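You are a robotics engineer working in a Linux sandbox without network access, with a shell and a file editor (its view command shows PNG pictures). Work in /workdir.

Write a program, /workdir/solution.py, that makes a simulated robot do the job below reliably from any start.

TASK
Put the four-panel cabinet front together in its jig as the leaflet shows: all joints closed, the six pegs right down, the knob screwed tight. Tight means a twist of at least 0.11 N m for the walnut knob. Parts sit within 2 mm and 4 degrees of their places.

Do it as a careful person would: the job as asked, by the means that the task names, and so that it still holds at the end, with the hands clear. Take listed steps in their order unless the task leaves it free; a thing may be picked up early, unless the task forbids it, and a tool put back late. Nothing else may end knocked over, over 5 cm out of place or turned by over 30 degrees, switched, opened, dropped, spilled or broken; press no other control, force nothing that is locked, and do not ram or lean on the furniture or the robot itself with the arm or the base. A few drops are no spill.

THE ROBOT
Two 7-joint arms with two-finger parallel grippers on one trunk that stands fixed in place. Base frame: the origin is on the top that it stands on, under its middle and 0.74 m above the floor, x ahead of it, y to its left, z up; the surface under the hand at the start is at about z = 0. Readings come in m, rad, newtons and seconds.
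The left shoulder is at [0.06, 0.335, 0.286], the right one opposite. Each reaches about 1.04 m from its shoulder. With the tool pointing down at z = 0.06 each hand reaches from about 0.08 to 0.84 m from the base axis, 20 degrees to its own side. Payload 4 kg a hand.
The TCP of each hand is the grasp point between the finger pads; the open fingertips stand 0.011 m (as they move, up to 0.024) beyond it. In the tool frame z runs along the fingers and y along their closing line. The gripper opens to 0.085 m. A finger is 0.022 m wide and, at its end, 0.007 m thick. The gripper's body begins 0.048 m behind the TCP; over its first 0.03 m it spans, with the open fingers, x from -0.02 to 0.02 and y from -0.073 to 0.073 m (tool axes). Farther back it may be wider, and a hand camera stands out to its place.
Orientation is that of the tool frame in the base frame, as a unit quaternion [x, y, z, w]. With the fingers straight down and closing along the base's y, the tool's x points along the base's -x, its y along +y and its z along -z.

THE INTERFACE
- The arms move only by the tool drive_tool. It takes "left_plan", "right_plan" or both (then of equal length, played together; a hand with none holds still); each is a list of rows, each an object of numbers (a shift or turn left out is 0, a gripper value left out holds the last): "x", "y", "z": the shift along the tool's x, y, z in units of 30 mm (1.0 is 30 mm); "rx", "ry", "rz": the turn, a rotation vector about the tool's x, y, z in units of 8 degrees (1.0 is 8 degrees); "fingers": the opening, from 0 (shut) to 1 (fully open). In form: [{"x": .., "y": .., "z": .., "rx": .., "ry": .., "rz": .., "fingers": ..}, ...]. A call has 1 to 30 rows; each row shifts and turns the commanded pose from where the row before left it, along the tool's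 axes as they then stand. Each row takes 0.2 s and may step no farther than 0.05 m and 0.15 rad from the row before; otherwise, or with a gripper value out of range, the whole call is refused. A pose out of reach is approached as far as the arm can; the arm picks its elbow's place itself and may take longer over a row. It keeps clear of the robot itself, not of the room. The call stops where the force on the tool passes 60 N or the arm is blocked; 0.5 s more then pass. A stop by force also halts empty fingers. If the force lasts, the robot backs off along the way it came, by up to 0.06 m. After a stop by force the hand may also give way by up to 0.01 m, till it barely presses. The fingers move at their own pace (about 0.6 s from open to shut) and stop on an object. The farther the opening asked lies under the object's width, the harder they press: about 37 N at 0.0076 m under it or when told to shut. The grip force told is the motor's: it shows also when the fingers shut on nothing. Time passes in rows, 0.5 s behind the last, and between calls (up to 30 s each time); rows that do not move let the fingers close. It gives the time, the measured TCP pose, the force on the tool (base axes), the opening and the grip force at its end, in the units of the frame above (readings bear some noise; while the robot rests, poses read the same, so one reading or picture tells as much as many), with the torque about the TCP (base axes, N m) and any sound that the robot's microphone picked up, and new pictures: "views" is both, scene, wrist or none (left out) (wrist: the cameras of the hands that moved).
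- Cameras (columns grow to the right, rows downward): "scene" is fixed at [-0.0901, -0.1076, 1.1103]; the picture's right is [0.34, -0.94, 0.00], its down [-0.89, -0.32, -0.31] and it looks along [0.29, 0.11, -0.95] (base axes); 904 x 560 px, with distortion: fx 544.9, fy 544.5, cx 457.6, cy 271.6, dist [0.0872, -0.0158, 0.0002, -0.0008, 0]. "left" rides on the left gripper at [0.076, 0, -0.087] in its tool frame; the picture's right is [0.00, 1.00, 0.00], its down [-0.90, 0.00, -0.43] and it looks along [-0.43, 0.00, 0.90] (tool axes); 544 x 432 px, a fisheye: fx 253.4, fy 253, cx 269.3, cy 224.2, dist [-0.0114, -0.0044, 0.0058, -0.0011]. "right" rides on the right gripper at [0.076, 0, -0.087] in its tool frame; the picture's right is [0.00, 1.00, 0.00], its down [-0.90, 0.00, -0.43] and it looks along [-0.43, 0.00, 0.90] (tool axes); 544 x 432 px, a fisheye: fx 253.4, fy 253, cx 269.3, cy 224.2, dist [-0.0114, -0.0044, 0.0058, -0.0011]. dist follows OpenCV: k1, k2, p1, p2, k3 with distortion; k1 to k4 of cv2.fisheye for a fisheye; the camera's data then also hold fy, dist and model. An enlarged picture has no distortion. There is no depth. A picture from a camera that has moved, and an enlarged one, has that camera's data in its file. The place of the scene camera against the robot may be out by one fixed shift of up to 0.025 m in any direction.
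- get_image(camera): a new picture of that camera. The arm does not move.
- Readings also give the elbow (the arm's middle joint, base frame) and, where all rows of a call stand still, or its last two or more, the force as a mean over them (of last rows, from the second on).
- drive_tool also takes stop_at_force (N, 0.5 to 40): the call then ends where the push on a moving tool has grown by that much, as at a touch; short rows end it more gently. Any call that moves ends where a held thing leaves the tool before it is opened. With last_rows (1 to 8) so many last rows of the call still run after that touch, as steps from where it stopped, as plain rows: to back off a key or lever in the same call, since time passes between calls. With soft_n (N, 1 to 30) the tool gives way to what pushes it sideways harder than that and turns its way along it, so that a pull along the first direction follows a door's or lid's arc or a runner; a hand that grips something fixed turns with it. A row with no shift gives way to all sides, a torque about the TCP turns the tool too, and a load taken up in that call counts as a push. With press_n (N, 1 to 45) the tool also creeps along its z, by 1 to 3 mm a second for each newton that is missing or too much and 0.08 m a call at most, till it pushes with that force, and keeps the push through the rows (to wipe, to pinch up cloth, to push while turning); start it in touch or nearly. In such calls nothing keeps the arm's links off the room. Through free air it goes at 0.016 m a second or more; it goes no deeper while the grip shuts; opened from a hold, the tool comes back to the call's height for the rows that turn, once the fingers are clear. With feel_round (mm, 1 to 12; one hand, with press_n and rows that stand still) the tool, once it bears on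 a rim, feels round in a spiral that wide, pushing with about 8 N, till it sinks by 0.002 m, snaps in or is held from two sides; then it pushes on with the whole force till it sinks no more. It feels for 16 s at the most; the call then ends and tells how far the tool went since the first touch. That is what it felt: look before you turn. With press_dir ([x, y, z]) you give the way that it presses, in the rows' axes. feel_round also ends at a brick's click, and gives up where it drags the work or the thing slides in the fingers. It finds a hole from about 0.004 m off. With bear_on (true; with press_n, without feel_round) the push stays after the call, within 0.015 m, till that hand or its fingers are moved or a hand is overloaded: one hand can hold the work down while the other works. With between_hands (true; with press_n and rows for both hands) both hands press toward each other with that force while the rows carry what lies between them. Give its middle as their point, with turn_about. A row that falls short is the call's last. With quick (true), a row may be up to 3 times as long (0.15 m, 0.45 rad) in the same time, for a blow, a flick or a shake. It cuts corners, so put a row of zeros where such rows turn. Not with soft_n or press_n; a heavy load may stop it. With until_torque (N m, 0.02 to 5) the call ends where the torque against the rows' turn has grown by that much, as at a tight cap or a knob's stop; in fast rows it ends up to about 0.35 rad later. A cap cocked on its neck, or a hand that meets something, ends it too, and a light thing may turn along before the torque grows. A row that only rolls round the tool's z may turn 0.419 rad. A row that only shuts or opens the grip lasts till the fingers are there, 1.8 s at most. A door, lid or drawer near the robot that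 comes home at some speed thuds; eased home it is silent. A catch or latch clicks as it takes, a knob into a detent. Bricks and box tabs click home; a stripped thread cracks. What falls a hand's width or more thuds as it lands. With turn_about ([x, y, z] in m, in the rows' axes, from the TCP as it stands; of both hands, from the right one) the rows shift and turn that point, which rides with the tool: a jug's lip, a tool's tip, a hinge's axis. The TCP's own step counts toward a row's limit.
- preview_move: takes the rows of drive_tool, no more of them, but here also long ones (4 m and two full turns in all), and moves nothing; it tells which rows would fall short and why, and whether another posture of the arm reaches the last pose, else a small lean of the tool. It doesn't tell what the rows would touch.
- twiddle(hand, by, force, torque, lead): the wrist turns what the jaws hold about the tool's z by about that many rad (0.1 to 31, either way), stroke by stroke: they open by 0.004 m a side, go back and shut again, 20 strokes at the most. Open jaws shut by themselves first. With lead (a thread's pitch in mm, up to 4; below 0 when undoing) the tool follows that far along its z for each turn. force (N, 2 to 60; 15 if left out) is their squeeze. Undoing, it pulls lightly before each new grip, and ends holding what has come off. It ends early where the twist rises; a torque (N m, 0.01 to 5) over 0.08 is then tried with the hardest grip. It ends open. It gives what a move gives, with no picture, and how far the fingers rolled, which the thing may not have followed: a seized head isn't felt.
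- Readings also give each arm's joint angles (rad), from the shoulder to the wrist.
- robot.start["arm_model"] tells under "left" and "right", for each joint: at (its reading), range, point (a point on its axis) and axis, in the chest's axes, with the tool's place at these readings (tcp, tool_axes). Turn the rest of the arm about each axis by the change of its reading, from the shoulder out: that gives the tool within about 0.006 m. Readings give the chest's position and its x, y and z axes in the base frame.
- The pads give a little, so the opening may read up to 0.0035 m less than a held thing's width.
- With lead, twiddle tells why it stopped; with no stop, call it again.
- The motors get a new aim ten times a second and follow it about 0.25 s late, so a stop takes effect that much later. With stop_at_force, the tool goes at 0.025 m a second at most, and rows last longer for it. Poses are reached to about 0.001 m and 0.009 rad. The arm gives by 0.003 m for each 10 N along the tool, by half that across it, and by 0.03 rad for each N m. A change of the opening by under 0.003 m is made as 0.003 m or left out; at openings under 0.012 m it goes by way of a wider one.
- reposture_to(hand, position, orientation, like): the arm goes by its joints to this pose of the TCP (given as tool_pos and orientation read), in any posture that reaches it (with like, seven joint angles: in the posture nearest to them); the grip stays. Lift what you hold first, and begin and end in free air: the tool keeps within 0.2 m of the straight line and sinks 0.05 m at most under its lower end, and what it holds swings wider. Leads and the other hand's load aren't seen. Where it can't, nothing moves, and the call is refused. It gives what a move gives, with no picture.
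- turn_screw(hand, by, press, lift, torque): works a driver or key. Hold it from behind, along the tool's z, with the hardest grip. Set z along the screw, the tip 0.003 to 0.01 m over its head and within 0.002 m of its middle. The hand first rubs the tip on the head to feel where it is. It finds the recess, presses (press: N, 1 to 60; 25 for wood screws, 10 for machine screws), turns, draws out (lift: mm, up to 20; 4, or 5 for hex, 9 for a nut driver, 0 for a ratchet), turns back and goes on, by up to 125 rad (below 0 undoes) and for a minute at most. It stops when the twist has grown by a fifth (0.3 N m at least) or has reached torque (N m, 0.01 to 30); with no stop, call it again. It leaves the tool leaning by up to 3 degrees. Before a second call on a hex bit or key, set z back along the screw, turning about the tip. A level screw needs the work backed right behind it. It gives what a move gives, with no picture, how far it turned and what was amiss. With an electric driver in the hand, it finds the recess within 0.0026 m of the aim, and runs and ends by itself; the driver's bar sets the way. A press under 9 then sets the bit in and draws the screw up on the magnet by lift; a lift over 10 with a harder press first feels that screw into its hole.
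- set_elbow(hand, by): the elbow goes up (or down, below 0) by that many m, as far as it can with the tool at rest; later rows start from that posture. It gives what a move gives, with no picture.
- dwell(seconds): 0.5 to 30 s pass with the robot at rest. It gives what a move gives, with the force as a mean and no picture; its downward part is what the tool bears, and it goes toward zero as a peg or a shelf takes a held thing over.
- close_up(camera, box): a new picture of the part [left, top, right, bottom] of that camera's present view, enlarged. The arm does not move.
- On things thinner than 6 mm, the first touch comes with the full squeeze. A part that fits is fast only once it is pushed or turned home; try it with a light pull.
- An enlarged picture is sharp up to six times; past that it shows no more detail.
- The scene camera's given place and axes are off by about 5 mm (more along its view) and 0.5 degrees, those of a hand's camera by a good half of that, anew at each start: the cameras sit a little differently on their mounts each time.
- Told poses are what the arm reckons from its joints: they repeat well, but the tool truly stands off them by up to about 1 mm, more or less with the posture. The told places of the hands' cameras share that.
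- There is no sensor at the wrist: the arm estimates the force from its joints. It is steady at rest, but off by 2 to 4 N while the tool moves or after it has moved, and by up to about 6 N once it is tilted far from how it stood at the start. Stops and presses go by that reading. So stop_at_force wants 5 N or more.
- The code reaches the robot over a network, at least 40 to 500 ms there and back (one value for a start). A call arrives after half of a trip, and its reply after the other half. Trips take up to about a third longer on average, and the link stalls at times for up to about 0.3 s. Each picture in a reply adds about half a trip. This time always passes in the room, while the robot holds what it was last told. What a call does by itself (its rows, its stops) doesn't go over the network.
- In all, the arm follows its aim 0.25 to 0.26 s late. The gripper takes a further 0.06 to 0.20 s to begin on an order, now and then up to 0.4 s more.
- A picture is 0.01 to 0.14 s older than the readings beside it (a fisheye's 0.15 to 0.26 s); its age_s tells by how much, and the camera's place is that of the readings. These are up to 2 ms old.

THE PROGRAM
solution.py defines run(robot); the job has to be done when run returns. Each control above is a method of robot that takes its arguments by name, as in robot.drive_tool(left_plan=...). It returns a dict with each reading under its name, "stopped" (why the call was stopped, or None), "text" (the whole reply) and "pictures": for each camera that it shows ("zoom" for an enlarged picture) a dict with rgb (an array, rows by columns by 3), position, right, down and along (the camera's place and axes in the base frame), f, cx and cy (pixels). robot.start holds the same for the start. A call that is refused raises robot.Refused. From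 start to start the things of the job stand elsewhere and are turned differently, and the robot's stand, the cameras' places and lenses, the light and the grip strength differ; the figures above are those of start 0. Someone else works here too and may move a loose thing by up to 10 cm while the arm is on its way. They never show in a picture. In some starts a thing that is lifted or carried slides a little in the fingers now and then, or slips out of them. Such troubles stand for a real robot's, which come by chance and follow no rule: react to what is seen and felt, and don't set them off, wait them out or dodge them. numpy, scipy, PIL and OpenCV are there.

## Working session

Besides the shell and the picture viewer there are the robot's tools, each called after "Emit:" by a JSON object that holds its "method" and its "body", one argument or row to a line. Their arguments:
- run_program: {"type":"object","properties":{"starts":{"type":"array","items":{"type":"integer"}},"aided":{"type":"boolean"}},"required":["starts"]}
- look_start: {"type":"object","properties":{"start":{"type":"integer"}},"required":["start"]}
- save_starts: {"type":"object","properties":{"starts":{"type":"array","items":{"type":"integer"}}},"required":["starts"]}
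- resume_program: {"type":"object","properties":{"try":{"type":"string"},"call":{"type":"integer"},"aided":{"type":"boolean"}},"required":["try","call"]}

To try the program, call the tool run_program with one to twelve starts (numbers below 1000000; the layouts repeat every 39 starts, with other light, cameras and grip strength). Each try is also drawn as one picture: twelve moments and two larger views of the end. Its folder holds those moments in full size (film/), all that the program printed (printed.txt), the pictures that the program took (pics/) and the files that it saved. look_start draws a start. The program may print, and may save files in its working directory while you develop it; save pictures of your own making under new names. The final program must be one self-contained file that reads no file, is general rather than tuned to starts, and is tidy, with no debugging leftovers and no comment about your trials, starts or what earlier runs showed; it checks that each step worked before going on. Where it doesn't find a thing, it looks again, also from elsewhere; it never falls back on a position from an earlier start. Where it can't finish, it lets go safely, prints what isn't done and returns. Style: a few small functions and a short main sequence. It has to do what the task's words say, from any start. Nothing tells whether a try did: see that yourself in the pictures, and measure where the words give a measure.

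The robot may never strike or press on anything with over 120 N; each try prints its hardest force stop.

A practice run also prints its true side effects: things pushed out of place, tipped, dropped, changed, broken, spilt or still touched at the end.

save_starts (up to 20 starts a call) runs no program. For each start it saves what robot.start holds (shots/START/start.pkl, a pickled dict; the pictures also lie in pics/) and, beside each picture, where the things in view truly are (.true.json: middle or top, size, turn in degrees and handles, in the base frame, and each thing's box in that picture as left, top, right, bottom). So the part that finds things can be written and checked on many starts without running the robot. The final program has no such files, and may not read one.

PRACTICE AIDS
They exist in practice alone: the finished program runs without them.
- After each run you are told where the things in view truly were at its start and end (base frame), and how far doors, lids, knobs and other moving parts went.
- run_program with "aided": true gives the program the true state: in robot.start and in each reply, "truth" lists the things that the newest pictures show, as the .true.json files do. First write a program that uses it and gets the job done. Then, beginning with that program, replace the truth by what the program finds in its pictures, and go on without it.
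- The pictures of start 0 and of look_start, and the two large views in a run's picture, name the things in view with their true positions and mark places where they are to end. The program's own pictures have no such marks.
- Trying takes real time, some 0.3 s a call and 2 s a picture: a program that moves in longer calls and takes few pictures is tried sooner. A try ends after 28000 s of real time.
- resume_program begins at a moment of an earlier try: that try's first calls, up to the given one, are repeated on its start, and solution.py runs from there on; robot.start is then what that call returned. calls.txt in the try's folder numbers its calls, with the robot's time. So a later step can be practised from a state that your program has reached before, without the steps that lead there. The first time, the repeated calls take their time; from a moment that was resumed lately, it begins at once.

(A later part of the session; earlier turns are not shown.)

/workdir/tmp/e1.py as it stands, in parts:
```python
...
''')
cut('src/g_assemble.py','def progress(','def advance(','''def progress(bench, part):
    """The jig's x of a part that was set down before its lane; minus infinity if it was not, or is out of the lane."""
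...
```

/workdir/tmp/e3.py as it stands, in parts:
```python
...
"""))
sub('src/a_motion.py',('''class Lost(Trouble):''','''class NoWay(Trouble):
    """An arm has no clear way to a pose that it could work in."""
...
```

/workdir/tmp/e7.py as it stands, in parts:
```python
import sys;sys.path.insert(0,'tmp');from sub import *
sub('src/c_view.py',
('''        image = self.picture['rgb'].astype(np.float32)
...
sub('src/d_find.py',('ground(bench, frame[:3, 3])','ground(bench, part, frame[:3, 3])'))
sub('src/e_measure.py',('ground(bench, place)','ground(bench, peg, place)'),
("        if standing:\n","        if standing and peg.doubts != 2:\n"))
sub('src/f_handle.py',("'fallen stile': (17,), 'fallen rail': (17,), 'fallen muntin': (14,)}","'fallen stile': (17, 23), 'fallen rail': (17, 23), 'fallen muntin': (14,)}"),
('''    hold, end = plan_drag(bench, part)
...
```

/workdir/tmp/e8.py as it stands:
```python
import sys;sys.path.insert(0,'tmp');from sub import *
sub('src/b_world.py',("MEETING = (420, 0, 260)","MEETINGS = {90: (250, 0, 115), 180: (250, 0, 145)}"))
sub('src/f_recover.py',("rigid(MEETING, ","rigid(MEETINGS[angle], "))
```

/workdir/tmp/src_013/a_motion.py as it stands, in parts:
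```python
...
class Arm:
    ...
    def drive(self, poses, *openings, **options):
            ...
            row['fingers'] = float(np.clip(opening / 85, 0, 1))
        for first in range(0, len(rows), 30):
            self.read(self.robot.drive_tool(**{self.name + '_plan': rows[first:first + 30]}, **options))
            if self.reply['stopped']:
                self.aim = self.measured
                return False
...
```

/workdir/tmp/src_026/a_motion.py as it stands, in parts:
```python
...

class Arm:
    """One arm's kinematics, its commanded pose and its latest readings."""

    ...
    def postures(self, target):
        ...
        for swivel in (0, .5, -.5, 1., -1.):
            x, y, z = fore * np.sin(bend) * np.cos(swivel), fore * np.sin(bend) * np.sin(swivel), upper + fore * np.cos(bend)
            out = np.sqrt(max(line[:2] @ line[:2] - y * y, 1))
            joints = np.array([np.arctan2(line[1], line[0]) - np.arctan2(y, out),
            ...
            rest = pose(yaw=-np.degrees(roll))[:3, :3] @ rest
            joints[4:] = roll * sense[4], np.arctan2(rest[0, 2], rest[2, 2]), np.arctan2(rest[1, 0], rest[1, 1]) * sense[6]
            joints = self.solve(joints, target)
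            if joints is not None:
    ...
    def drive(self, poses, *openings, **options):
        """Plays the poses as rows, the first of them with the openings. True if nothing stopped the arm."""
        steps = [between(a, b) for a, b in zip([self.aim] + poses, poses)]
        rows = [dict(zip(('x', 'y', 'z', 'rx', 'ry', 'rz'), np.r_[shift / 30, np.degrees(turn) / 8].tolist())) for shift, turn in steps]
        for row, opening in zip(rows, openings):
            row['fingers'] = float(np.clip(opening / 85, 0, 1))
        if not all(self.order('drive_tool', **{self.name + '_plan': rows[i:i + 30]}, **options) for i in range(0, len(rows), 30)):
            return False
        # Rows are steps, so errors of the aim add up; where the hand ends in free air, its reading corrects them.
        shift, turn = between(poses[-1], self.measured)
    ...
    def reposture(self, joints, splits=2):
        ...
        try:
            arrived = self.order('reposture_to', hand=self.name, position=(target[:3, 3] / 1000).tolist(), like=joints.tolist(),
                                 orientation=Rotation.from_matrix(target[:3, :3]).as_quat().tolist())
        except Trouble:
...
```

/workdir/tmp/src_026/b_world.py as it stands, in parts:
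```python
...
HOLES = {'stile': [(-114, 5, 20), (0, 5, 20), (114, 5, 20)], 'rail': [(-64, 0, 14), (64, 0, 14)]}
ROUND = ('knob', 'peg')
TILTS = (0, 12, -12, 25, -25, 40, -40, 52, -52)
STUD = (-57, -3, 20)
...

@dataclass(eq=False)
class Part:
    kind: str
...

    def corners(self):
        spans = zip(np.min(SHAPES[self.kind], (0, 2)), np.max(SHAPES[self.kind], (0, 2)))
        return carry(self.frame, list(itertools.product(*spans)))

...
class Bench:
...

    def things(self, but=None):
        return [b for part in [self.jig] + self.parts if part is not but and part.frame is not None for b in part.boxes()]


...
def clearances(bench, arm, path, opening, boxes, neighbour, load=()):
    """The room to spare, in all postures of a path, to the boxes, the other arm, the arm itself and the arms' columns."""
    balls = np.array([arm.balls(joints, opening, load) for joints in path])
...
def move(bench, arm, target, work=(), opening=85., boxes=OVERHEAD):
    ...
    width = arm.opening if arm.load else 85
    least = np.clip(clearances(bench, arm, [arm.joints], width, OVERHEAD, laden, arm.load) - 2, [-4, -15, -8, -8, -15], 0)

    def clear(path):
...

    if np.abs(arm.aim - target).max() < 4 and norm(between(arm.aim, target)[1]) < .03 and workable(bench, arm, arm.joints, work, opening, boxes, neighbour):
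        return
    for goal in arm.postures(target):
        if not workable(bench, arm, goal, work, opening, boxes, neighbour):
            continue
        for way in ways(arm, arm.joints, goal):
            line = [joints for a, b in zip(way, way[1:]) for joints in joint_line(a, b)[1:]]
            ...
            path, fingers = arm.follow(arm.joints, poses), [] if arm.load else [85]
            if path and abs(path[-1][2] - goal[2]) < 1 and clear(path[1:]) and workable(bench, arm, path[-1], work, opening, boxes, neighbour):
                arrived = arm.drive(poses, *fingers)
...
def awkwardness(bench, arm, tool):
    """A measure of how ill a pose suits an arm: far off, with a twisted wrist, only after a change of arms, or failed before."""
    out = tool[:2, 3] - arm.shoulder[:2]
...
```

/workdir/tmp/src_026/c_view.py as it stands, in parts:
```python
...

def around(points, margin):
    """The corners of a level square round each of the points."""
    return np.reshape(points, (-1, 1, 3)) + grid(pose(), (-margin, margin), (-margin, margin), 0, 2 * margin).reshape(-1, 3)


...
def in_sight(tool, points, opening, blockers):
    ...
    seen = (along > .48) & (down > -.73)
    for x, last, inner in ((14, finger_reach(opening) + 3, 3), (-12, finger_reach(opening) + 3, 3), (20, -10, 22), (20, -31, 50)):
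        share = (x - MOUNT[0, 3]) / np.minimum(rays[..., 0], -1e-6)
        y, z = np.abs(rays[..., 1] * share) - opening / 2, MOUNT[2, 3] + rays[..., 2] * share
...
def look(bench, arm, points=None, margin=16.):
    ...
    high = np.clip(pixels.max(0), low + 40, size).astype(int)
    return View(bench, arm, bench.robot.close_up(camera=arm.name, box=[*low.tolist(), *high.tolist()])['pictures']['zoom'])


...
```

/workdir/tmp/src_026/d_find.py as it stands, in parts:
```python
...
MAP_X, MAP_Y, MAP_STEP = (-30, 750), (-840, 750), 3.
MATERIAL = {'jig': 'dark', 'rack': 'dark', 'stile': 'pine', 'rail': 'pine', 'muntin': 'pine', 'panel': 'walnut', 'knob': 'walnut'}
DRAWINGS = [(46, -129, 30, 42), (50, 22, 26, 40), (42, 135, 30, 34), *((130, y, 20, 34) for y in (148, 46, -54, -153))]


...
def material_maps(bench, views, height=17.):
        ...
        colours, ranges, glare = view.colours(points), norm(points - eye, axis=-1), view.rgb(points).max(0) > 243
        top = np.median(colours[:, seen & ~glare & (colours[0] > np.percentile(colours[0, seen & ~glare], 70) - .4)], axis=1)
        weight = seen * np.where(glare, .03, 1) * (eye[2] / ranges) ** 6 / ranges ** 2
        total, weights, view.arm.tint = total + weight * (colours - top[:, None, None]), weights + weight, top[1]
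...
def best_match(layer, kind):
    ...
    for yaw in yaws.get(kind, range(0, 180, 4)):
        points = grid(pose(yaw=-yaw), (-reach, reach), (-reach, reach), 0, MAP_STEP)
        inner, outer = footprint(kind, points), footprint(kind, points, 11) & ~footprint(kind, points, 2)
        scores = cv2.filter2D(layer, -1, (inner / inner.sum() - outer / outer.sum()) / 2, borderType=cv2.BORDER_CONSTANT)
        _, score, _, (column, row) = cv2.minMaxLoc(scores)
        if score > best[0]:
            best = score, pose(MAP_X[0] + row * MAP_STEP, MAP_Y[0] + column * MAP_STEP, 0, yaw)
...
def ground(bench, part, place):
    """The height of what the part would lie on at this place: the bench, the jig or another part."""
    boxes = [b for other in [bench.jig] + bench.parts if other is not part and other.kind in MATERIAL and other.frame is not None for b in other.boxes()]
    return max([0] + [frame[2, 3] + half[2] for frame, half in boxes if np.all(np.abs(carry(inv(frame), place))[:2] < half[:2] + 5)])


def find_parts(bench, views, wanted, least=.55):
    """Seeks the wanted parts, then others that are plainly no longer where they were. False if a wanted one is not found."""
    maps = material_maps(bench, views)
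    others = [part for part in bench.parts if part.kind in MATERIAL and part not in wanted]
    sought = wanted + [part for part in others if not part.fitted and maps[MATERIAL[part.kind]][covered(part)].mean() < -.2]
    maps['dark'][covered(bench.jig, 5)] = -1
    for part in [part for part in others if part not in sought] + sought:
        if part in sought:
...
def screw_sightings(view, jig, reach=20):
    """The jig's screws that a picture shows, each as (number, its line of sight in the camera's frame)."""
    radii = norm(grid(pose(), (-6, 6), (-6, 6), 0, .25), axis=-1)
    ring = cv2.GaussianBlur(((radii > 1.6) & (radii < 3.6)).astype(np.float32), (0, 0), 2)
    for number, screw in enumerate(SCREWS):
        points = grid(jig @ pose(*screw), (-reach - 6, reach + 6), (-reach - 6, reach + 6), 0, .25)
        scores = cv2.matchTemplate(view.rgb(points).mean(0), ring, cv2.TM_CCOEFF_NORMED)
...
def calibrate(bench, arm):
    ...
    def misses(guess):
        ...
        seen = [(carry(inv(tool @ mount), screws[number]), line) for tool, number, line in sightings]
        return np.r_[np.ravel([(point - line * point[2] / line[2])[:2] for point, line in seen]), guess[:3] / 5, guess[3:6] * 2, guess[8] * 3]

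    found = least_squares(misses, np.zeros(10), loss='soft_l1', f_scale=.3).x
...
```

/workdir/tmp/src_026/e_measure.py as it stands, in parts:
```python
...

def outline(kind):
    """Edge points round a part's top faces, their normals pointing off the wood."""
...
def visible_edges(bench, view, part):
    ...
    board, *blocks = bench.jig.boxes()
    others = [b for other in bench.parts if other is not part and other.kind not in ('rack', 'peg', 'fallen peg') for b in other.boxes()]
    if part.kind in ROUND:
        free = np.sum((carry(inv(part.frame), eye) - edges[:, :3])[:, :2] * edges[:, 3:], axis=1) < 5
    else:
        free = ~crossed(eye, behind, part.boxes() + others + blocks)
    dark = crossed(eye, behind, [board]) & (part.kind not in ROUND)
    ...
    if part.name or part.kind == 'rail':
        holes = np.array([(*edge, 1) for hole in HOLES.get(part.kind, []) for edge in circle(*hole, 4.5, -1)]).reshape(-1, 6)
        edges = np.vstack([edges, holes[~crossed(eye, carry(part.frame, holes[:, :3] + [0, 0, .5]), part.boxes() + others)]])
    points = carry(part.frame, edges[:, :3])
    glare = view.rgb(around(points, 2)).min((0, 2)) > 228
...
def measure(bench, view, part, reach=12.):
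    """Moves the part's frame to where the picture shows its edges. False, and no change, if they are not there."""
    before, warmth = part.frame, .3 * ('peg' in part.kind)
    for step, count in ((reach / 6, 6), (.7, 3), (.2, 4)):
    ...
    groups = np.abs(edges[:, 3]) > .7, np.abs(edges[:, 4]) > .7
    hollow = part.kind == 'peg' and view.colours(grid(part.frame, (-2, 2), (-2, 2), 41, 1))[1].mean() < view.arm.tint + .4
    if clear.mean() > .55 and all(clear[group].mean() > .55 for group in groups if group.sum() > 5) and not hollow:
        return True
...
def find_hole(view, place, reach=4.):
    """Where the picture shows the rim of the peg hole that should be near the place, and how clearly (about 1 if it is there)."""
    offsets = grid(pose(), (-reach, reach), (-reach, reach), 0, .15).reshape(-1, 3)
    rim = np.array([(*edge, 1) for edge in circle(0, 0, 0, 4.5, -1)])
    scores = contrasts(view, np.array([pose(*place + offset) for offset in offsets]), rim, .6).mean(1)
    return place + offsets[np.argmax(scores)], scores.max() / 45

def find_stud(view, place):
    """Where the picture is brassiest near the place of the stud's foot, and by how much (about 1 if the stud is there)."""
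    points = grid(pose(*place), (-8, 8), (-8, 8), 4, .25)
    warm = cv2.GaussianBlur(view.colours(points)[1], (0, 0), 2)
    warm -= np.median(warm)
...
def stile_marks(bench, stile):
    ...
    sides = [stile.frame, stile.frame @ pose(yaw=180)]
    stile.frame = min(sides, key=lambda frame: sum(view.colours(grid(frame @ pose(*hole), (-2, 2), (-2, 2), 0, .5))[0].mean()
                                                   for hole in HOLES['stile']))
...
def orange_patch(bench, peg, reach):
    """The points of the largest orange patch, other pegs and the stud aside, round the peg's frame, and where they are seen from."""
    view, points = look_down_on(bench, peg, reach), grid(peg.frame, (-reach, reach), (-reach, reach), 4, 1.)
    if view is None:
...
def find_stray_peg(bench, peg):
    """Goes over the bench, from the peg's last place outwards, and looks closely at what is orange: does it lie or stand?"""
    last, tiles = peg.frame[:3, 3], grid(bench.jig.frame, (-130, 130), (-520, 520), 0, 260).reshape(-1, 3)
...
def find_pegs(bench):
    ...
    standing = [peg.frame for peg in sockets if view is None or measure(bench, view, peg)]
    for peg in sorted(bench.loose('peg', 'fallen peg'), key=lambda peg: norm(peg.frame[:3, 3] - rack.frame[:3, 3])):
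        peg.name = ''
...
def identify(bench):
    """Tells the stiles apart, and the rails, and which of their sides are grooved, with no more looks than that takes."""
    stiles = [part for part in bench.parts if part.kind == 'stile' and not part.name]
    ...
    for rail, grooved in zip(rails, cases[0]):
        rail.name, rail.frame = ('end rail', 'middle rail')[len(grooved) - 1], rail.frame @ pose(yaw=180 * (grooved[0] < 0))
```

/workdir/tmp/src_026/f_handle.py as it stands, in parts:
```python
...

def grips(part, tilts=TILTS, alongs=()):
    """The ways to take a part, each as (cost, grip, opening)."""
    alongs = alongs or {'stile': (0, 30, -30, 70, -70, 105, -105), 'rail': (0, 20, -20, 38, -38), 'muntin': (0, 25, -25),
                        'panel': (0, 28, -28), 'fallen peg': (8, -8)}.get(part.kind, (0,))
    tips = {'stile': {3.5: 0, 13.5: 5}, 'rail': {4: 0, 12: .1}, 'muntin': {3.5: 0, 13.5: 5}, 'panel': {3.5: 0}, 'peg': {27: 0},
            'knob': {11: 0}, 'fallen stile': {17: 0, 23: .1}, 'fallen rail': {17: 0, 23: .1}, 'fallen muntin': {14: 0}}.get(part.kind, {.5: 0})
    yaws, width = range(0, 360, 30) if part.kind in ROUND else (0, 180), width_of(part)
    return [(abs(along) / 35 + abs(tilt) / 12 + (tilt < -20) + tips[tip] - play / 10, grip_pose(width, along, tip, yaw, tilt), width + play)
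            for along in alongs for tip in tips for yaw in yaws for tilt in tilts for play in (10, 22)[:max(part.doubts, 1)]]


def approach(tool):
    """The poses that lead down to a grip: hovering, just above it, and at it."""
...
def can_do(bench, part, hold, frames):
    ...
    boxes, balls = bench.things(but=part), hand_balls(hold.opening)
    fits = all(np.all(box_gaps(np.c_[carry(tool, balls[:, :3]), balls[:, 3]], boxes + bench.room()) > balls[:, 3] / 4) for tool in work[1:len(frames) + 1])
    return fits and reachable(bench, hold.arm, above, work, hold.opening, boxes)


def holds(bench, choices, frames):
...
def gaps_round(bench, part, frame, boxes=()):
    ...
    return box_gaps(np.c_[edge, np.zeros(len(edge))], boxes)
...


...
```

```bash
cd /workdir && python3 - <<'E'
import sys; sys.path.insert(0,'tmp')
from sub import *
sub('src/a_motion.py',
("            x, y, z = fore * np.sin(bend) * np.cos(swivel), fore * np.sin(bend) * np.sin(swivel), upper + fore * np.cos(bend)\n",
 "            x, y, z = carry(pose(z=upper, yaw=np.degrees(swivel), tilt=np.degrees(bend)), (0, 0, fore))\n"),
("            joints[4:] = roll * sense[4], np.arctan2(rest[0, 2], rest[2, 2]), np.arctan2(rest[1, 0], rest[1, 1]) * sense[6]\n",
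 "            pitch, spin = np.arctan2(rest[0, 2], rest[2, 2]), np.arctan2(rest[1, 0], rest[1, 1])\n            joints[4:] = roll * sense[4], pitch, spin * sense[6]\n"),
("""        steps = [between(a, b) for a, b in zip([self.aim] + poses, poses)]
        rows = [dict(zip(('x', 'y', 'z', 'rx', 'ry', 'rz'), np.r_[shift / 30, np.degrees(turn) / 8].tolist())) for shift, turn in steps]
""","""        rows = [row_between(a, b) for a, b in zip([self.aim] + poses, poses)]
"""),
("""        if not all(self.order('drive_tool', **{self.name + '_plan': rows[i:i + 30]}, **options) for i in range(0, len(rows), 30)):
            return False
""","""        for first in range(0, len(rows), 30):
            if not self.order('drive_tool', **{self.name + '_plan': rows[first:first + 30]}, **options):
                return False
"""),
("""            arrived = self.order('reposture_to', hand=self.name, position=(target[:3, 3] / 1000).tolist(), like=joints.tolist(),
""","""            arrived = self.order('reposture_to', hand=self.name, like=joints.tolist(),
                                 position=(target[:3, 3] / 1000).tolist(),
"""),
("class Arm:\n",'''def row_between(a, b):
    """The row of drive_tool that leads from pose a to pose b."""
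    shift, turn = between(a, b)
    return dict(zip(('x', 'y', 'z', 'rx', 'ry', 'rz'), np.r_[shift / 30, np.degrees(turn) / 8].tolist()))


class Arm:
'''))
sub('src/b_world.py',
("    def corners(self):\n        spans = zip(np.min(SHAPES[self.kind], (0, 2)), np.max(SHAPES[self.kind], (0, 2)))\n",
 '''    def extent(self):
        """Half its length, half its width and its height."""
        return np.max(SHAPES[self.kind], (0, 2))

    def corners(self):
        spans = zip(np.min(SHAPES[self.kind], (0, 2)), self.extent())
'''),
("""    def things(self, but=None):
        return [b for part in [self.jig] + self.parts if part is not but and part.frame is not None for b in part.boxes()]
""",'''    def things(self, but=None, without=()):
        """Boxes for the jig and the parts, but for one part and without those of some kinds."""
        parts = [part for part in [self.jig] + self.parts if part is not but and part.kind not in without]
        return [b for part in parts if part.frame is not None for b in part.boxes()]
'''),
('"""The room to spare, in all postures of a path, to the boxes, the other arm, the arm itself and the arms\' columns."""',
 '"""The room to spare along a path: to the boxes, the other arm, the arm itself and the arms\' columns."""'),
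("    least = np.clip(clearances(bench, arm, [arm.joints], width, OVERHEAD, laden, arm.load) - 2, [-4, -15, -8, -8, -15], 0)\n",
 "    at_start = clearances(bench, arm, [arm.joints], width, OVERHEAD, laden, arm.load)\n    least = np.clip(at_start - 2, [-4, -15, -8, -8, -15], 0)\n"),
("""    if np.abs(arm.aim - target).max() < 4 and norm(between(arm.aim, target)[1]) < .03 and workable(bench, arm, arm.joints, work, opening, boxes, neighbour):
        return
    for goal in arm.postures(target):
        if not workable(bench, arm, goal, work, opening, boxes, neighbour):
            continue
""","""    def ready(joints):
        return workable(bench, arm, joints, work, opening, boxes, neighbour)

    if np.abs(arm.aim - target).max() < 4 and norm(between(arm.aim, target)[1]) < .03 and ready(arm.joints):
        return
    for goal in filter(ready, arm.postures(target)):
"""),
("clear(path[1:]) and workable(bench, arm, path[-1], work, opening, boxes, neighbour):","clear(path[1:]) and ready(path[-1]):"),
('"""A measure of how ill a pose suits an arm: far off, with a twisted wrist, only after a change of arms, or failed before."""',
 '"""How ill a pose suits an arm: far off, with a twisted wrist, after a change of arms, or failed before."""'))
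sub('src/c_view.py',
("    return np.reshape(points, (-1, 1, 3)) + grid(pose(), (-margin, margin), (-margin, margin), 0, 2 * margin).reshape(-1, 3)\n",
 "    return np.reshape(points, (-1, 1, 3)) + square(pose(), margin, 2 * margin).reshape(-1, 3)\n"),
("def around(points",'''def square(frame, reach, step, z=0.):
    """A grid that reaches equally far to all sides."""
    return grid(frame, (-reach, reach), (-reach, reach), z, step)


def around(points'''),
("    for x, last, inner in ((14, finger_reach(opening) + 3, 3), (-12, finger_reach(opening) + 3, 3), (20, -10, 22), (20, -31, 50)):\n",
 "    tip = finger_reach(opening) + 3\n    for x, last, inner in (14, tip, 3), (-12, tip, 3), (20, -10, 22), (20, -31, 50):\n"),
("    return View(bench, arm, bench.robot.close_up(camera=arm.name, box=[*low.tolist(), *high.tolist()])['pictures']['zoom'])\n",
 "    reply = bench.robot.close_up(camera=arm.name, box=[*low.tolist(), *high.tolist()])\n    return View(bench, arm, reply['pictures']['zoom'])\n"))
sub('src/d_find.py',
("MATERIAL = {'jig': 'dark', 'rack': 'dark', 'stile': 'pine', 'rail': 'pine', 'muntin': 'pine', 'panel': 'walnut', 'knob': 'walnut'}\n",
 "MATERIAL = {'jig': 'dark', 'rack': 'dark', 'stile': 'pine', 'rail': 'pine', 'muntin': 'pine',\n            'panel': 'walnut', 'knob': 'walnut'}\n"),
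("        top = np.median(colours[:, seen & ~glare & (colours[0] > np.percentile(colours[0, seen & ~glare], 70) - .4)], axis=1)\n",
 "        usable = colours[:, seen & ~glare]\n        top = np.median(usable[:, usable[0] > np.percentile(usable[0], 70) - .4], axis=1)\n"),
("        points = grid(pose(yaw=-yaw), (-reach, reach), (-reach, reach), 0, MAP_STEP)\n","        points = square(pose(yaw=-yaw), reach, MAP_STEP)\n"),
("        scores = cv2.filter2D(layer, -1, (inner / inner.sum() - outer / outer.sum()) / 2, borderType=cv2.BORDER_CONSTANT)\n        _, score, _, (column, row) = cv2.minMaxLoc(scores)\n",
 "        kernel = (inner / inner.sum() - outer / outer.sum()) / 2\n        _, score, _, (column, row) = cv2.minMaxLoc(cv2.filter2D(layer, -1, kernel, borderType=cv2.BORDER_CONSTANT))\n"),
("""    boxes = [b for other in [bench.jig] + bench.parts if other is not part and other.kind in MATERIAL and other.frame is not None for b in other.boxes()]
    return max([0] + [frame[2, 3] + half[2] for frame, half in boxes if np.all(np.abs(carry(inv(frame), place))[:2] < half[:2] + 5)])
""","""    return max([0] + [frame[2, 3] + half[2] for frame, half in bench.things(part, PEGS)
                      if np.all(np.abs(carry(inv(frame), place))[:2] < half[:2] + 5)])
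"""),
('"""Seeks the wanted parts, then others that are plainly no longer where they were. False if a wanted one is not found."""',
 '"""Seeks the wanted parts, then others that are plainly gone from their places. False if a wanted one is missing."""'),
("    sought = wanted + [part for part in others if not part.fitted and maps[MATERIAL[part.kind]][covered(part)].mean() < -.2]\n",
 "    sought = wanted + [part for part in others\n                       if not part.fitted and maps[MATERIAL[part.kind]][covered(part)].mean() < -.2]\n"),
("norm(grid(pose(), (-6, 6), (-6, 6), 0, .25), axis=-1)","norm(square(pose(), 6, .25), axis=-1)"),
("grid(jig @ pose(*screw), (-reach - 6, reach + 6), (-reach - 6, reach + 6), 0, .25)","square(jig @ pose(*screw), reach + 6, .25)"),
("        return np.r_[np.ravel([(point - line * point[2] / line[2])[:2] for point, line in seen]), guess[:3] / 5, guess[3:6] * 2, guess[8] * 3]\n",
 "        off_line = [(point - line * point[2] / line[2])[:2] for point, line in seen]\n        return np.r_[np.ravel(off_line), guess[:3] / 5, guess[3:6] * 2, guess[8] * 3]\n"))
sub('src/b_world.py',("ROUND = ('knob', 'peg')\n","ROUND, PEGS = ('knob', 'peg'), ('peg', 'fallen peg')\n"))
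sub('src/e_measure.py',
("    others = [b for other in bench.parts if other is not part and other.kind not in ('rack', 'peg', 'fallen peg') for b in other.boxes()]\n",
 "    parts = part.boxes() + bench.things(part, ('jig', 'rack', *PEGS))\n"),
("part.boxes() + others + blocks","parts + blocks"),
("""        holes = np.array([(*edge, 1) for hole in HOLES.get(part.kind, []) for edge in circle(*hole, 4.5, -1)]).reshape(-1, 6)
        edges = np.vstack([edges, holes[~crossed(eye, carry(part.frame, holes[:, :3] + [0, 0, .5]), part.boxes() + others)]])
""","""        holes = np.reshape([rim(*hole) for hole in HOLES.get(part.kind, [])], (-1, 6))
        edges = np.vstack([edges, holes[~crossed(eye, carry(part.frame, holes[:, :3] + [0, 0, .5]), parts)]])
"""),
("def outline(kind):",'''def rim(x, y, z):
    """Edge points round a peg hole, with a last column that marks it as dark."""
    return np.array([(*edge, 1) for edge in circle(x, y, z, 4.5, -1)])


def outline(kind):'''),
("    hollow = part.kind == 'peg' and view.colours(grid(part.frame, (-2, 2), (-2, 2), 41, 1))[1].mean() < view.arm.tint + .4\n",
 "    hollow = part.kind == 'peg' and view.colours(square(part.frame, 2, 1, 41))[1].mean() < view.arm.tint + .4\n"),
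('''"""Where the picture shows the rim of the peg hole that should be near the place, and how clearly (about 1 if it is there)."""
    offsets = grid(pose(), (-reach, reach), (-reach, reach), 0, .15).reshape(-1, 3)
    rim = np.array([(*edge, 1) for edge in circle(0, 0, 0, 4.5, -1)])
    scores = contrasts(view, np.array([pose(*place + offset) for offset in offsets]), rim, .6).mean(1)
''','''"""Where the picture shows a peg hole near the place, and how clearly (about 1 if it is there)."""
    offsets = square(pose(), reach, .15).reshape(-1, 3)
    scores = contrasts(view, np.array([pose(*place + offset) for offset in offsets]), rim(0, 0, 0), .6).mean(1)
'''),
('''"""Where the picture is brassiest near the place of the stud's foot, and by how much (about 1 if the stud is there)."""
    points = grid(pose(*place), (-8, 8), (-8, 8), 4, .25)
''','''"""Where the picture shows the brass stud's foot near the place, and how clearly (about 1 if it is there)."""
    points = square(pose(*place), 8, .25, 4)
'''),
("view.colours(grid(frame @ pose(*hole), (-2, 2), (-2, 2), 0, .5))","view.colours(square(frame @ pose(*hole), 2, .5))"),
('"""The points of the largest orange patch, other pegs and the stud aside, round the peg\'s frame, and where they are seen from."""',
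 '"""The largest orange patch round the peg\'s frame, other pegs and the stud aside, and where it is seen from."""'),
("grid(peg.frame, (-reach, reach), (-reach, reach), 4, 1.)","square(peg.frame, reach, 1., 4)"),
('"""Goes over the bench, from the peg\'s last place outwards, and looks closely at what is orange: does it lie or stand?"""',
 '"""Goes over the bench, from the peg\'s last place outwards, and looks whether what is orange lies or stands."""'),
('"""Tells the stiles apart, and the rails, and which of their sides are grooved, with no more looks than that takes."""',
 '"""Tells the stiles apart, and the rails, and which of their sides are grooved, in as few looks as it takes."""'),
("        rail.name, rail.frame = ('end rail', 'middle rail')[len(grooved) - 1], rail.frame @ pose(yaw=180 * (grooved[0] < 0))\n",
 "        rail.name = 'end rail' if len(grooved) == 1 else 'middle rail'\n        rail.frame = rail.frame @ pose(yaw=180 * (grooved[0] < 0))\n"),
("bench.loose('peg', 'fallen peg')","bench.loose(*PEGS)"),
("    before, warmth = part.frame, .3 * ('peg' in part.kind)","    before, warmth = part.frame, .3 * (part.kind in PEGS)"))
cut('src/f_handle.py','def grips(','def approach','''def grips(part, tilts=TILTS, alongs=()):
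    """The ways to take a part, each as (cost, grip, opening); the fingers open wider for one that was missed."""
    tips, width = TIPS.get(part.kind, {.5: 0}), width_of(part)
    choices = itertools.product(alongs or ALONGS.get(part.kind, (0,)), tips,
                                range(0, 360, 30 if part.kind in ROUND else 180), tilts, (10, 22)[:max(part.doubts, 1)])
    return [(abs(along) / 35 + abs(tilt) / 12 + (tilt < -20) + tips[tip] - play / 10,
             grip_pose(width, along, tip, yaw, tilt), width + play) for along, tip, yaw, tilt, play in choices]


''')
sub('src/f_handle.py',
("@dataclass(eq=False)\nclass Hold:",'''# Where along a part the fingers may take it, and how high their tips may stand then, with a cost for each height.
ALONGS = {'stile': (0, 30, -30, 70, -70, 105, -105), 'rail': (0, 20, -20, 38, -38), 'muntin': (0, 25, -25),
          'panel': (0, 28, -28), 'fallen peg': (8, -8)}
TIPS = {'stile': {3.5: 0, 13.5: 5}, 'rail': {4: 0, 12: .1}, 'muntin': {3.5: 0, 13.5: 5}, 'panel': {3.5: 0},
        'peg': {27: 0}, 'knob': {11: 0}, 'fallen stile': {17: 0, 23: .1}, 'fallen rail': {17: 0, 23: .1},
        'fallen muntin': {14: 0}}


@dataclass(eq=False)
class Hold:'''),
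("    fits = all(np.all(box_gaps(np.c_[carry(tool, balls[:, :3]), balls[:, 3]], boxes + bench.room()) > balls[:, 3] / 4) for tool in work[1:len(frames) + 1])\n",
 "    fits = all(np.all(box_gaps(np.c_[carry(tool, balls[:, :3]), balls[:, 3]], boxes + bench.room()) > balls[:, 3] / 4)\n               for tool in work[1:len(frames) + 1])\n"),
('"""The chosen grips with either arm, each as (cost of work at these frames, hold), the cheapest first; none that failed twice."""',
 '"""The grips with either arm as (cost at these frames, hold), the cheapest first; none that has failed twice."""'),
('''"""The gaps that points round the foot of the part, lying at this frame, would have to the room and the boxes, or all else."""
    boxes = (boxes or bench.things(but=part)) + bench.room()[1:] + [box(pose(*arm.shoulder[:2]), (-45, 45), (-45, 45), (0, 300)) for arm in bench.arms]
''','''"""The gaps round the foot of the part, if it lay at this frame, to the room and to the boxes or else all things."""
    columns = [box(pose(*arm.shoulder[:2]), (-45, 45), (-45, 45), (0, 300)) for arm in bench.arms]
    boxes = (boxes or bench.things(but=part)) + bench.room()[1:] + columns
'''),
("        yield from (frame for frame in (pose(*spot[:2], 0, yaw) for yaw in range(0, 360, 45)) if gaps_round(bench, part, frame).min() > 25)\n",
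 "        frames = (pose(*spot[:2], 0, yaw) for yaw in range(0, 360, 45))\n        yield from (frame for frame in frames if gaps_round(bench, part, frame).min() > 25)\n"),
('''"""The ways to set the lowest point of the shut fingers at a height over a part's middle line, each as (cost, grip, opening)."""
    return [(abs(along) / 20 + abs(tilt) / 12, pose(along, 0, height, yaw, tilt) @ DOWN @ pose(9 * np.sign(tilt), 0, -finger_reach(0)), 0)
''','''"""The ways to set the shut fingers' lowest point at a height over a part's middle line, in the form of grips."""
    return [(abs(along) / 20 + abs(tilt) / 12,
             pose(along, 0, height, yaw, tilt) @ DOWN @ pose(9 * np.sign(tilt), 0, -finger_reach(0)), 0)
'''),
('"""A (hold, frame): fingertips on the part\'s top that draw it to where a hand can grip it, past nothing that has to stay put."""',
 '"""A (hold, frame): fingertips on the part that draw it, clear of the work, to where a hand can grip it."""'),
("""    length, _, top = np.max(SHAPES[part.kind], (0, 2))
    firm = [b for other in [bench.jig] + bench.parts if other.fitted or other.kind in ('jig', 'rack') for b in other.boxes()]
""","""    def cost(track):
        return sum(crowding(track)) - min(gaps_round(bench, part, track[-1]).min(), 40)

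    length, _, top = part.extent()
    firm = [b for other in [bench.jig] + bench.parts if other.fitted or other.kind in ('jig', 'rack')
            for b in other.boxes()]
"""),
("sorted(tracks, key=lambda track: sum(crowding(track)) - min(gaps_round(bench, part, track[-1]).min(), 40))","sorted(tracks, key=cost)"),
("    if not (arm.drive(straight(arm.aim, above), hold.opening) and norm(between(above, arm.measured)[0]) < 6 and arm.feel(at)):\n",
 "    arrived = arm.drive(straight(arm.aim, above), hold.opening) and norm(between(above, arm.measured)[0]) < 6\n    if not (arrived and arm.feel(at)):\n"),
("hold.arm, np.max(SHAPES[part.kind], (0, 2))","hold.arm, part.extent()"),
('"""Draws the part along under the fingertips, feeling for its top, as it may lean; it has to be found again after that."""',
 '"""Draws the part along under the fingertips, feeling for its top first; it has to be found again after that."""'),
('"""The (hold, goal) that carries the part to one of the goals, after moving it to a better spot if that is needed."""',
 '"""The (hold, goal) that carries the part to one of the goals, after moving it to a better spot if need be."""'))
sub('src/f_recover.py',
('"""Seeks a part on top of the work: at that height all pictures have to show its wood, and not only that of the work behind."""',
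 '"""Seeks a part on top of the work: all pictures have to show its wood there, and not just the work behind."""'),
('"""Seeks a part that is not where it was thought to be: near that place, over the whole bench, on the work, at last half hidden."""',
 '"""Seeks a lost part: near its last place, over the whole bench, on top of the work, and at last half hidden."""'),
('"""Whether the picture shows the knob\'s foot beside its head, or its screw hole; its frame gets x from foot to head."""\n    points = grid(pose(*knob.frame[:3, 3]), (-30, 30), (-30, 30), 15, .5)',
 '"""Whether the picture shows the knob\'s screw hole, or its foot beside its head, which turns its frame."""\n    points = square(pose(*knob.frame[:3, 3]), 30, .5, 15)'),
('"""Whether the picture shows the part in its fallen shape; a muntin has that outline anyway, and then a groove on top."""',
 '"""Whether the picture shows the part in its fallen shape; a muntin tells it only by a groove on top."""'),
("        ends = np.array([view.colours(grid(part.frame, (x - 3.5, x + 3.5), (-8, 8), 17, .5))[0].mean(1) for x in (-30.5, 30.5)])\n",
 "        ends = np.array([view.colours(grid(part.frame, (x - 3.5, x + 3.5), (-8, 8), 17, .5))[0].mean(1)\n                         for x in (-30.5, 30.5)])\n"),
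("        bright = np.reshape([view.colours(grid(part.frame, (x - 11, x + 11), (-11, 11), 20, .5))[0] for x in (-114, 0, 114)], (3, -1))\n",
 "        bright = [view.colours(square(part.frame @ pose(x), 11, .5, 20))[0].ravel() for x, _, _ in HOLES['stile']]\n"),
("pose(z=-np.max(SHAPES[part.kind], (0, 2))[2] / 2)","pose(z=-part.extent()[2] / 2)"),
('''"""Turns a part about its length by passing it from hand to hand, and lays it down; one that may lean or is ill to get at is only laid aside."""
    choices = ((hold, meeting(part, hold.arm, angle) @ pose(yaw=yaw))
               for _, hold in holds(bench, grips(part, alongs=(28, -28)), [part.frame]) if can_do(bench, part, hold, [part.frame]) for yaw in (0, 180))
''','''"""Turns a part about its length by passing it from hand to hand; one that lies badly is only laid aside."""
    choices = ((hold, meeting(part, hold.arm, angle) @ pose(yaw=yaw))
               for hold in takes(bench, part, part.frame, (28, -28)) for yaw in (0, 180))
'''),
("            lay_aside(bench, part, (spot @ pose(0, 0, 15, 0, -78) @ pose(z=-15) for spot in free_spots(bench, part)), (39, -39))\n",
 "            stood_up = pose(z=15, tilt=-78) @ pose(z=-15)\n            lay_aside(bench, part, (spot @ stood_up for spot in free_spots(bench, part)), (39, -39))\n"),
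("    if 'peg' in part.kind:","    if part.kind in PEGS:"))
sub('src/f_handle.py',("def takes(bench, part, frame):","def takes(bench, part, frame, alongs=()):"),
("    return (hold for _, hold in holds(bench, grips(part), [frame]) if can_do(bench, part, hold, [frame]))\n",
 "    choices = holds(bench, grips(part, alongs=alongs), [frame])\n    return (hold for _, hold in choices if can_do(bench, part, hold, [frame]))\n"))
sub('src/g_assemble.py',
('''    """A part's lane in the jig, and the x at which it is set down, to which the fingers slide and then push it, and of its home."""
    name: str
    y: float
    yaw: float
    entry: float
    release: float
    push: float
    home: float
''','''    """A part's lane in the jig, and its stages along the jig's x."""
    name: str
    y: float
    yaw: float
    entry: float  # where it is set down
    release: float  # as far as the fingers can slide it
    push: float  # where the push aims
    home: float
'''))
cut('src/g_assemble.py','SEATS = [','\n# Parts that fill','''SEATS = [Seat('plain stile', 0, 90, 70, 92, 126, 110),
         Seat('middle rail', 0, 0, 12, 51, 57, 41),
         Seat('end rail', 114, 180, 12, 51, 57, 41), Seat('end rail', -114, 0, 12, 51, 57, 41),
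         Seat('panel', 57, 90, -65, 48, 89, 73), Seat('panel', -57, 90, -65, 48, 89, 73),
         Seat('muntin', 57, 90, -50, 14, 41.5, 41), Seat('muntin', -57, 90, -50, 14, 41.5, 41),
         Seat('panel', 57, 90, -65, -16, 8.5, 9), Seat('panel', -57, 90, -65, -16, 8.5, 9),
         Seat('knob stile', 0, -90, -60, -50, -12, -28)]
''')
sub('src/g_assemble.py',
("(-66, -2, 3), (-66, -2, -6)","(-66, -2, 3),\n                   (-66, -2, -6)"),
("""        x, y, _ = carry(inv(bench.jig.frame), frame[:3, 3])
        if abs(y - seat.y) < 12 and seat.entry - 20 < x < seat.home + 5 and abs(wrapped(yaw_of(inv(bench.jig.frame) @ frame) - seat.yaw)) < 10:
""","""        in_jig = inv(bench.jig.frame) @ frame
        (x, y), askew = in_jig[:2, 3], wrapped(yaw_of(in_jig) - seat.yaw)
        if abs(y - seat.y) < 12 and seat.entry - 20 < x < seat.home + 5 and abs(askew) < 10:
"""),
("np.max(SHAPES[part.kind], (0, 2))[int","part.extent()[int"),
("""    rear, _ = np.min(carry(inv(arm.jig), part.corners()), axis=0)[:2]
    edges = np.c_[outline(part.kind), np.ones(len(outline(part.kind)))]
    edges = edges[(carry(inv(arm.jig) @ part.frame, edges[:, :3])[:, 0] < rear + 1) & (edges[:, 3:5] @ part.frame[0, :2] < -.9)]
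""","""    edges = np.c_[outline(part.kind), np.ones(len(outline(part.kind)))]
    along = carry(inv(arm.jig) @ part.frame, edges[:, :3])[:, 0]
    edges = edges[(along < along.min() + 1) & (edges[:, 3:5] @ part.frame[0, :2] < -.9)]
"""))
cut('src/g_assemble.py','def lead_in','def front_has_moved','''def lead_in(bench, peg, short):
    """Leads the front by a peg in between the corner blocks; takes and returns how far it is short of home."""
    seat, hole = SEATS[0], pose(*HOLES['stile'][1][:2], PEG_FOOT - BOARD)
    stations = (seat.home - short, 0), (68, -3), (88, -3), (88, 3), (100, 2)
    frames = [seat.frame(bench.jig.frame, *station) @ hole for station in stations]
    peg.frame = frames[0]
    hold = plan_work(bench, peg, grips(peg, TILTS[:3]), frames)
    arm = hold.arm
    hover(bench, peg, hold, frames)
    check_place(bench, arm, peg)
    take(peg, hold)
    arm.feel(*(seat.frame(arm.jig, *station) @ hole @ hold.grip for station in stations[1:]), force=25, step=3)
    reached = (inv(arm.jig) @ arm.measured @ inv(hole @ hold.grip))[0, 3]
    peg.frame = seat.frame(arm.jig, seat.home) @ hole
    let_go(arm, hold.opening)
    return seat.home - reached


def push_front(bench):
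    """Pushes the whole front up against the fence; if it lies far back, it would catch unless it is led in first."""
    stile, seat, hole = bench.named('knob stile'), SEATS[-1], carry(bench.named('plain stile').frame, HOLES['stile'][1])
    short = seat.home - progress(bench, stile)
    for peg in bench.parts:
        if short > 9 and peg.kind == 'peg' and peg.fitted and norm(peg.frame[:3, 3] - hole) < 70:
            stile.frame = seat.frame(bench.jig.frame, seat.home - lead_in(bench, peg, short))
    close_up_joints(bench, stile, seat)


''')
sub('src/h_fasten.py',
('"""Fetches a round part and holds it over the hole or stud that find sees near the place; returns its hold and goal."""',
 '"""Fetches a round part and holds it over the hole or stud that find sees near the place; returns (hold, goal)."""'),
('"""Sets the peg into the hole, trying all round where it lands on the rim. False, and it is put back, if it sinks nowhere."""',
 '"""Sets the peg into the hole, trying all round if it lands on the rim. False, and put back, if it sinks nowhere."""'),
("SHAPES[part.kind][0][2][1] + 18","part.extent()[2] + 18"),("bench.loose('peg', 'fallen peg')","bench.loose(*PEGS)"))
sub('src/z_main.py',("    persist(bench, push_front)\n","    persist(bench, push_front)\n    for arm in bench.arms:\n        persist(bench, park, arm)\n"))
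E
awk 'length>120 && !/# dev$/{print FILENAME":"FNR": "length": "$0}' src/*.py; grep -n "grid(" src/*.py | cut -c1-140 | wc -l
```

```text
10
```

```bash
cd /workdir && cat > tmp/t61.py <<'E'
import sys,types;sys.path.insert(0,'tmp');from mock import *
def L(d):
    G={}
    for f in sorted(glob.glob(d+'/[a-y]_*.py')): exec(compile(open(f).read(),f,'exec'),G)
    G['print']=lambda *a:None
    return G
out=[]
for G in L('tmp/src_026'),L('src'):
    o=[]
    for v in read_views('026_start408',G)[22:]:
        b=G['Bench'](None,[],G['Part']('jig',v.jig),v.leaflet,[G['Part'](k,f,n,fitted=fit) for k,n,f,fit in v.parts]);v.arm.tint=v.tint;v.arm.jig=v.armjig
        h,w=v.picture['rgb'].shape[:2];p=min([p for p in b.parts if p.kind!='rack'],key=lambda p:np.linalg.norm(v.pixels(p.frame[:3,3])-[w/2,h/2]))
        if 'short_of_home' in v.tag:
            G['look']=lambda *a:v
            try:o+=[G['short_of_home'](b,v.arm,p,G['SEATS'][0])]
            except G['Lost']:o+=[99]
        elif 'bring_over' in v.tag:
            for h in G['carry'](b.named('plain stile').frame,G['HOLES']['stile']): o+=[*G['find_hole'](v,h)[0],G['find_stud'](v,h)[1]]
        else:
            o+=[G['measure'](b,v,p),*p.frame[:3,3],G['lies_face_down'](v,p),G['ground'](b,p,p.frame[:3,3])]
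            if 'knob'in p.kind: o+=[G['knob_has_fallen'](v,p)]
    out.append(np.array(o,float))
    P=G['Part']
    out.append(np.concatenate([np.r_[c,g.ravel(),w] for k in G['SHAPES'] for c,g,w in G['grips'](P(k,doubts=2))]))
print(len(out[0]),np.nanmax(abs(out[0]-out[2])),abs(out[1]-out[3]).max())
E
python3 tmp/t61.py 2>&1 | tail -3; (python3 tmp/t9.py $(seq 0 19) > tmp/n1.txt 2>&1 &  python3 tmp/t9.py $(seq 20 38) > tmp/n2.txt 2>&1; wait); cat tmp/n1.txt tmp/n2.txt | cut -c1-100 | awk '{printf "%s | ",$0; if(NR%2==0)print ""}'
```

```text
src/a_motion.py:102: RuntimeWarning: invalid value encountered in sqrt
  return np.sqrt(57 ** 2 - ((opening - 13) / 2) ** 2) - 33
543 0.0 nan
0 [313.  50.] clock 901 calls 338 rep 0 0 detours [] cpu 9.2 | 1 [313.   0.] clock 904 calls 338 rep 1 5 detours [] cpu 9.3 | 
2 [ 313. -100.] clock 933 calls 339 rep 3 19 detours [] cpu 9.0 | 3 [313. 100.] clock 903 calls 338 rep 2 20 detours [] cpu 8.7 | 
4 [ 313. -100.] clock 919 calls 338 rep 2 13 detours [] cpu 9.6 | 5 [313.   0.] clock 917 calls 335 rep 2 19 detours [] cpu 8.3 | 
6 [313.   0.] clock 936 calls 340 rep 4 38 detours [] cpu 9.5 | 7 [313.   0.] clock 904 calls 337 rep 4 35 detours [] cpu 8.5 | 
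8 [313. 100.] clock 902 calls 336 rep 3 17 detours [] cpu 9.5 | 9 [ 313. -100.] clock 907 calls 339 rep 1 11 detours [] cpu 9.2 | 
  nudged to [624.35 391.5 ] | 10 [313.   0.] clock 943 calls 347 rep 2 12 detours ['rail'] cpu 11.6 | 
11 [313. 100.] clock 887 calls 336 rep 1 7 detours [] cpu 8.6 | 12 [313. 100.] clock 920 calls 340 rep 2 13 detours [] cpu 11.9 | 
13 [313.   0.] clock 942 calls 343 rep 5 43 detours [] cpu 8.8 | 14 [313.   0.] clock 912 calls 340 rep 3 22 detours [] cpu 9.8 | 
15 [313. -50.] clock 926 calls 336 rep 4 36 detours [] cpu 7.6 | 16 [ 313. -200.] clock 1031 calls 358 rep 8 76 detours [] cpu 9.9 | 
17 [313. 100.] clock 918 calls 339 rep 3 22 detours [] cpu 8.1 |   nudged to [ 194.65 -346.5 ] | 
18 [313.   0.] clock 974 calls 354 rep 6 47 detours ['panel', 'panel'] cpu 16.2 | 19 [313. 100.] clock 915 calls 339 rep 2 18 detours [] cpu 8.6 | 
20 [ 313. -100.] clock 902 calls 332 rep 3 26 detours [] cpu 9.5 | 21 [313.   0.] clock 914 calls 340 rep 2 12 detours [] cpu 10.2 | 
22 [ 313. -200.] clock 992 calls 349 rep 7 61 detours [] cpu 10.1 | 23 [313.   0.] clock 949 calls 338 rep 7 78 detours [] cpu 9.9 | 
24 [313.   0.] clock 965 calls 347 rep 4 55 detours ['panel'] cpu 12.7 | 25 [313.   0.] clock 919 calls 338 rep 1 10 detours [] cpu 9.2 | 
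26 [313.   0.] clock 917 calls 340 rep 2 12 detours [] cpu 8.7 | 27 [313.   0.] clock 916 calls 337 rep 1 10 detours [] cpu 9.2 | 
28 [313.   0.] clock 929 calls 335 rep 1 10 detours [] cpu 9.2 | 29 [313. 100.] clock 920 calls 341 rep 3 22 detours [] cpu 7.6 | 
  nudged to [ 187. -370.] | 30 [313.   0.] clock 988 calls 356 rep 8 73 detours ['panel', 'panel'] cpu 14.7 | 
31 [313. 100.] clock 915 calls 338 rep 2 16 detours [] cpu 9.0 |   nudged to [ 204. -317.] | 
32 [313. -50.] clock 912 calls 340 rep 2 10 detours ['panel'] cpu 12.8 | 33 [313.   0.] clock 920 calls 337 rep 3 26 detours [] cpu 8.9 | 
34 [313. -50.] clock 903 calls 337 rep 2 18 detours [] cpu 7.7 | 35 [313.  50.] clock 924 calls 342 rep 5 39 detours [] cpu 8.4 | 
  nudged to [ 197. -359.] | 36 [313.   0.] clock 941 calls 343 rep 0 0 detours ['panel'] cpu 14.6 | 
37 [313.   0.] clock 936 calls 342 rep 3 24 detours [] cpu 10.2 | 38 [313.   0.] clock 924 calls 338 rep 4 39 detours [] cpu 8.4 | 
```

```bash
cd /workdir && ./mk.sh dev_log.py
```

```text
1871 solution.py
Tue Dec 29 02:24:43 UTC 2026
```

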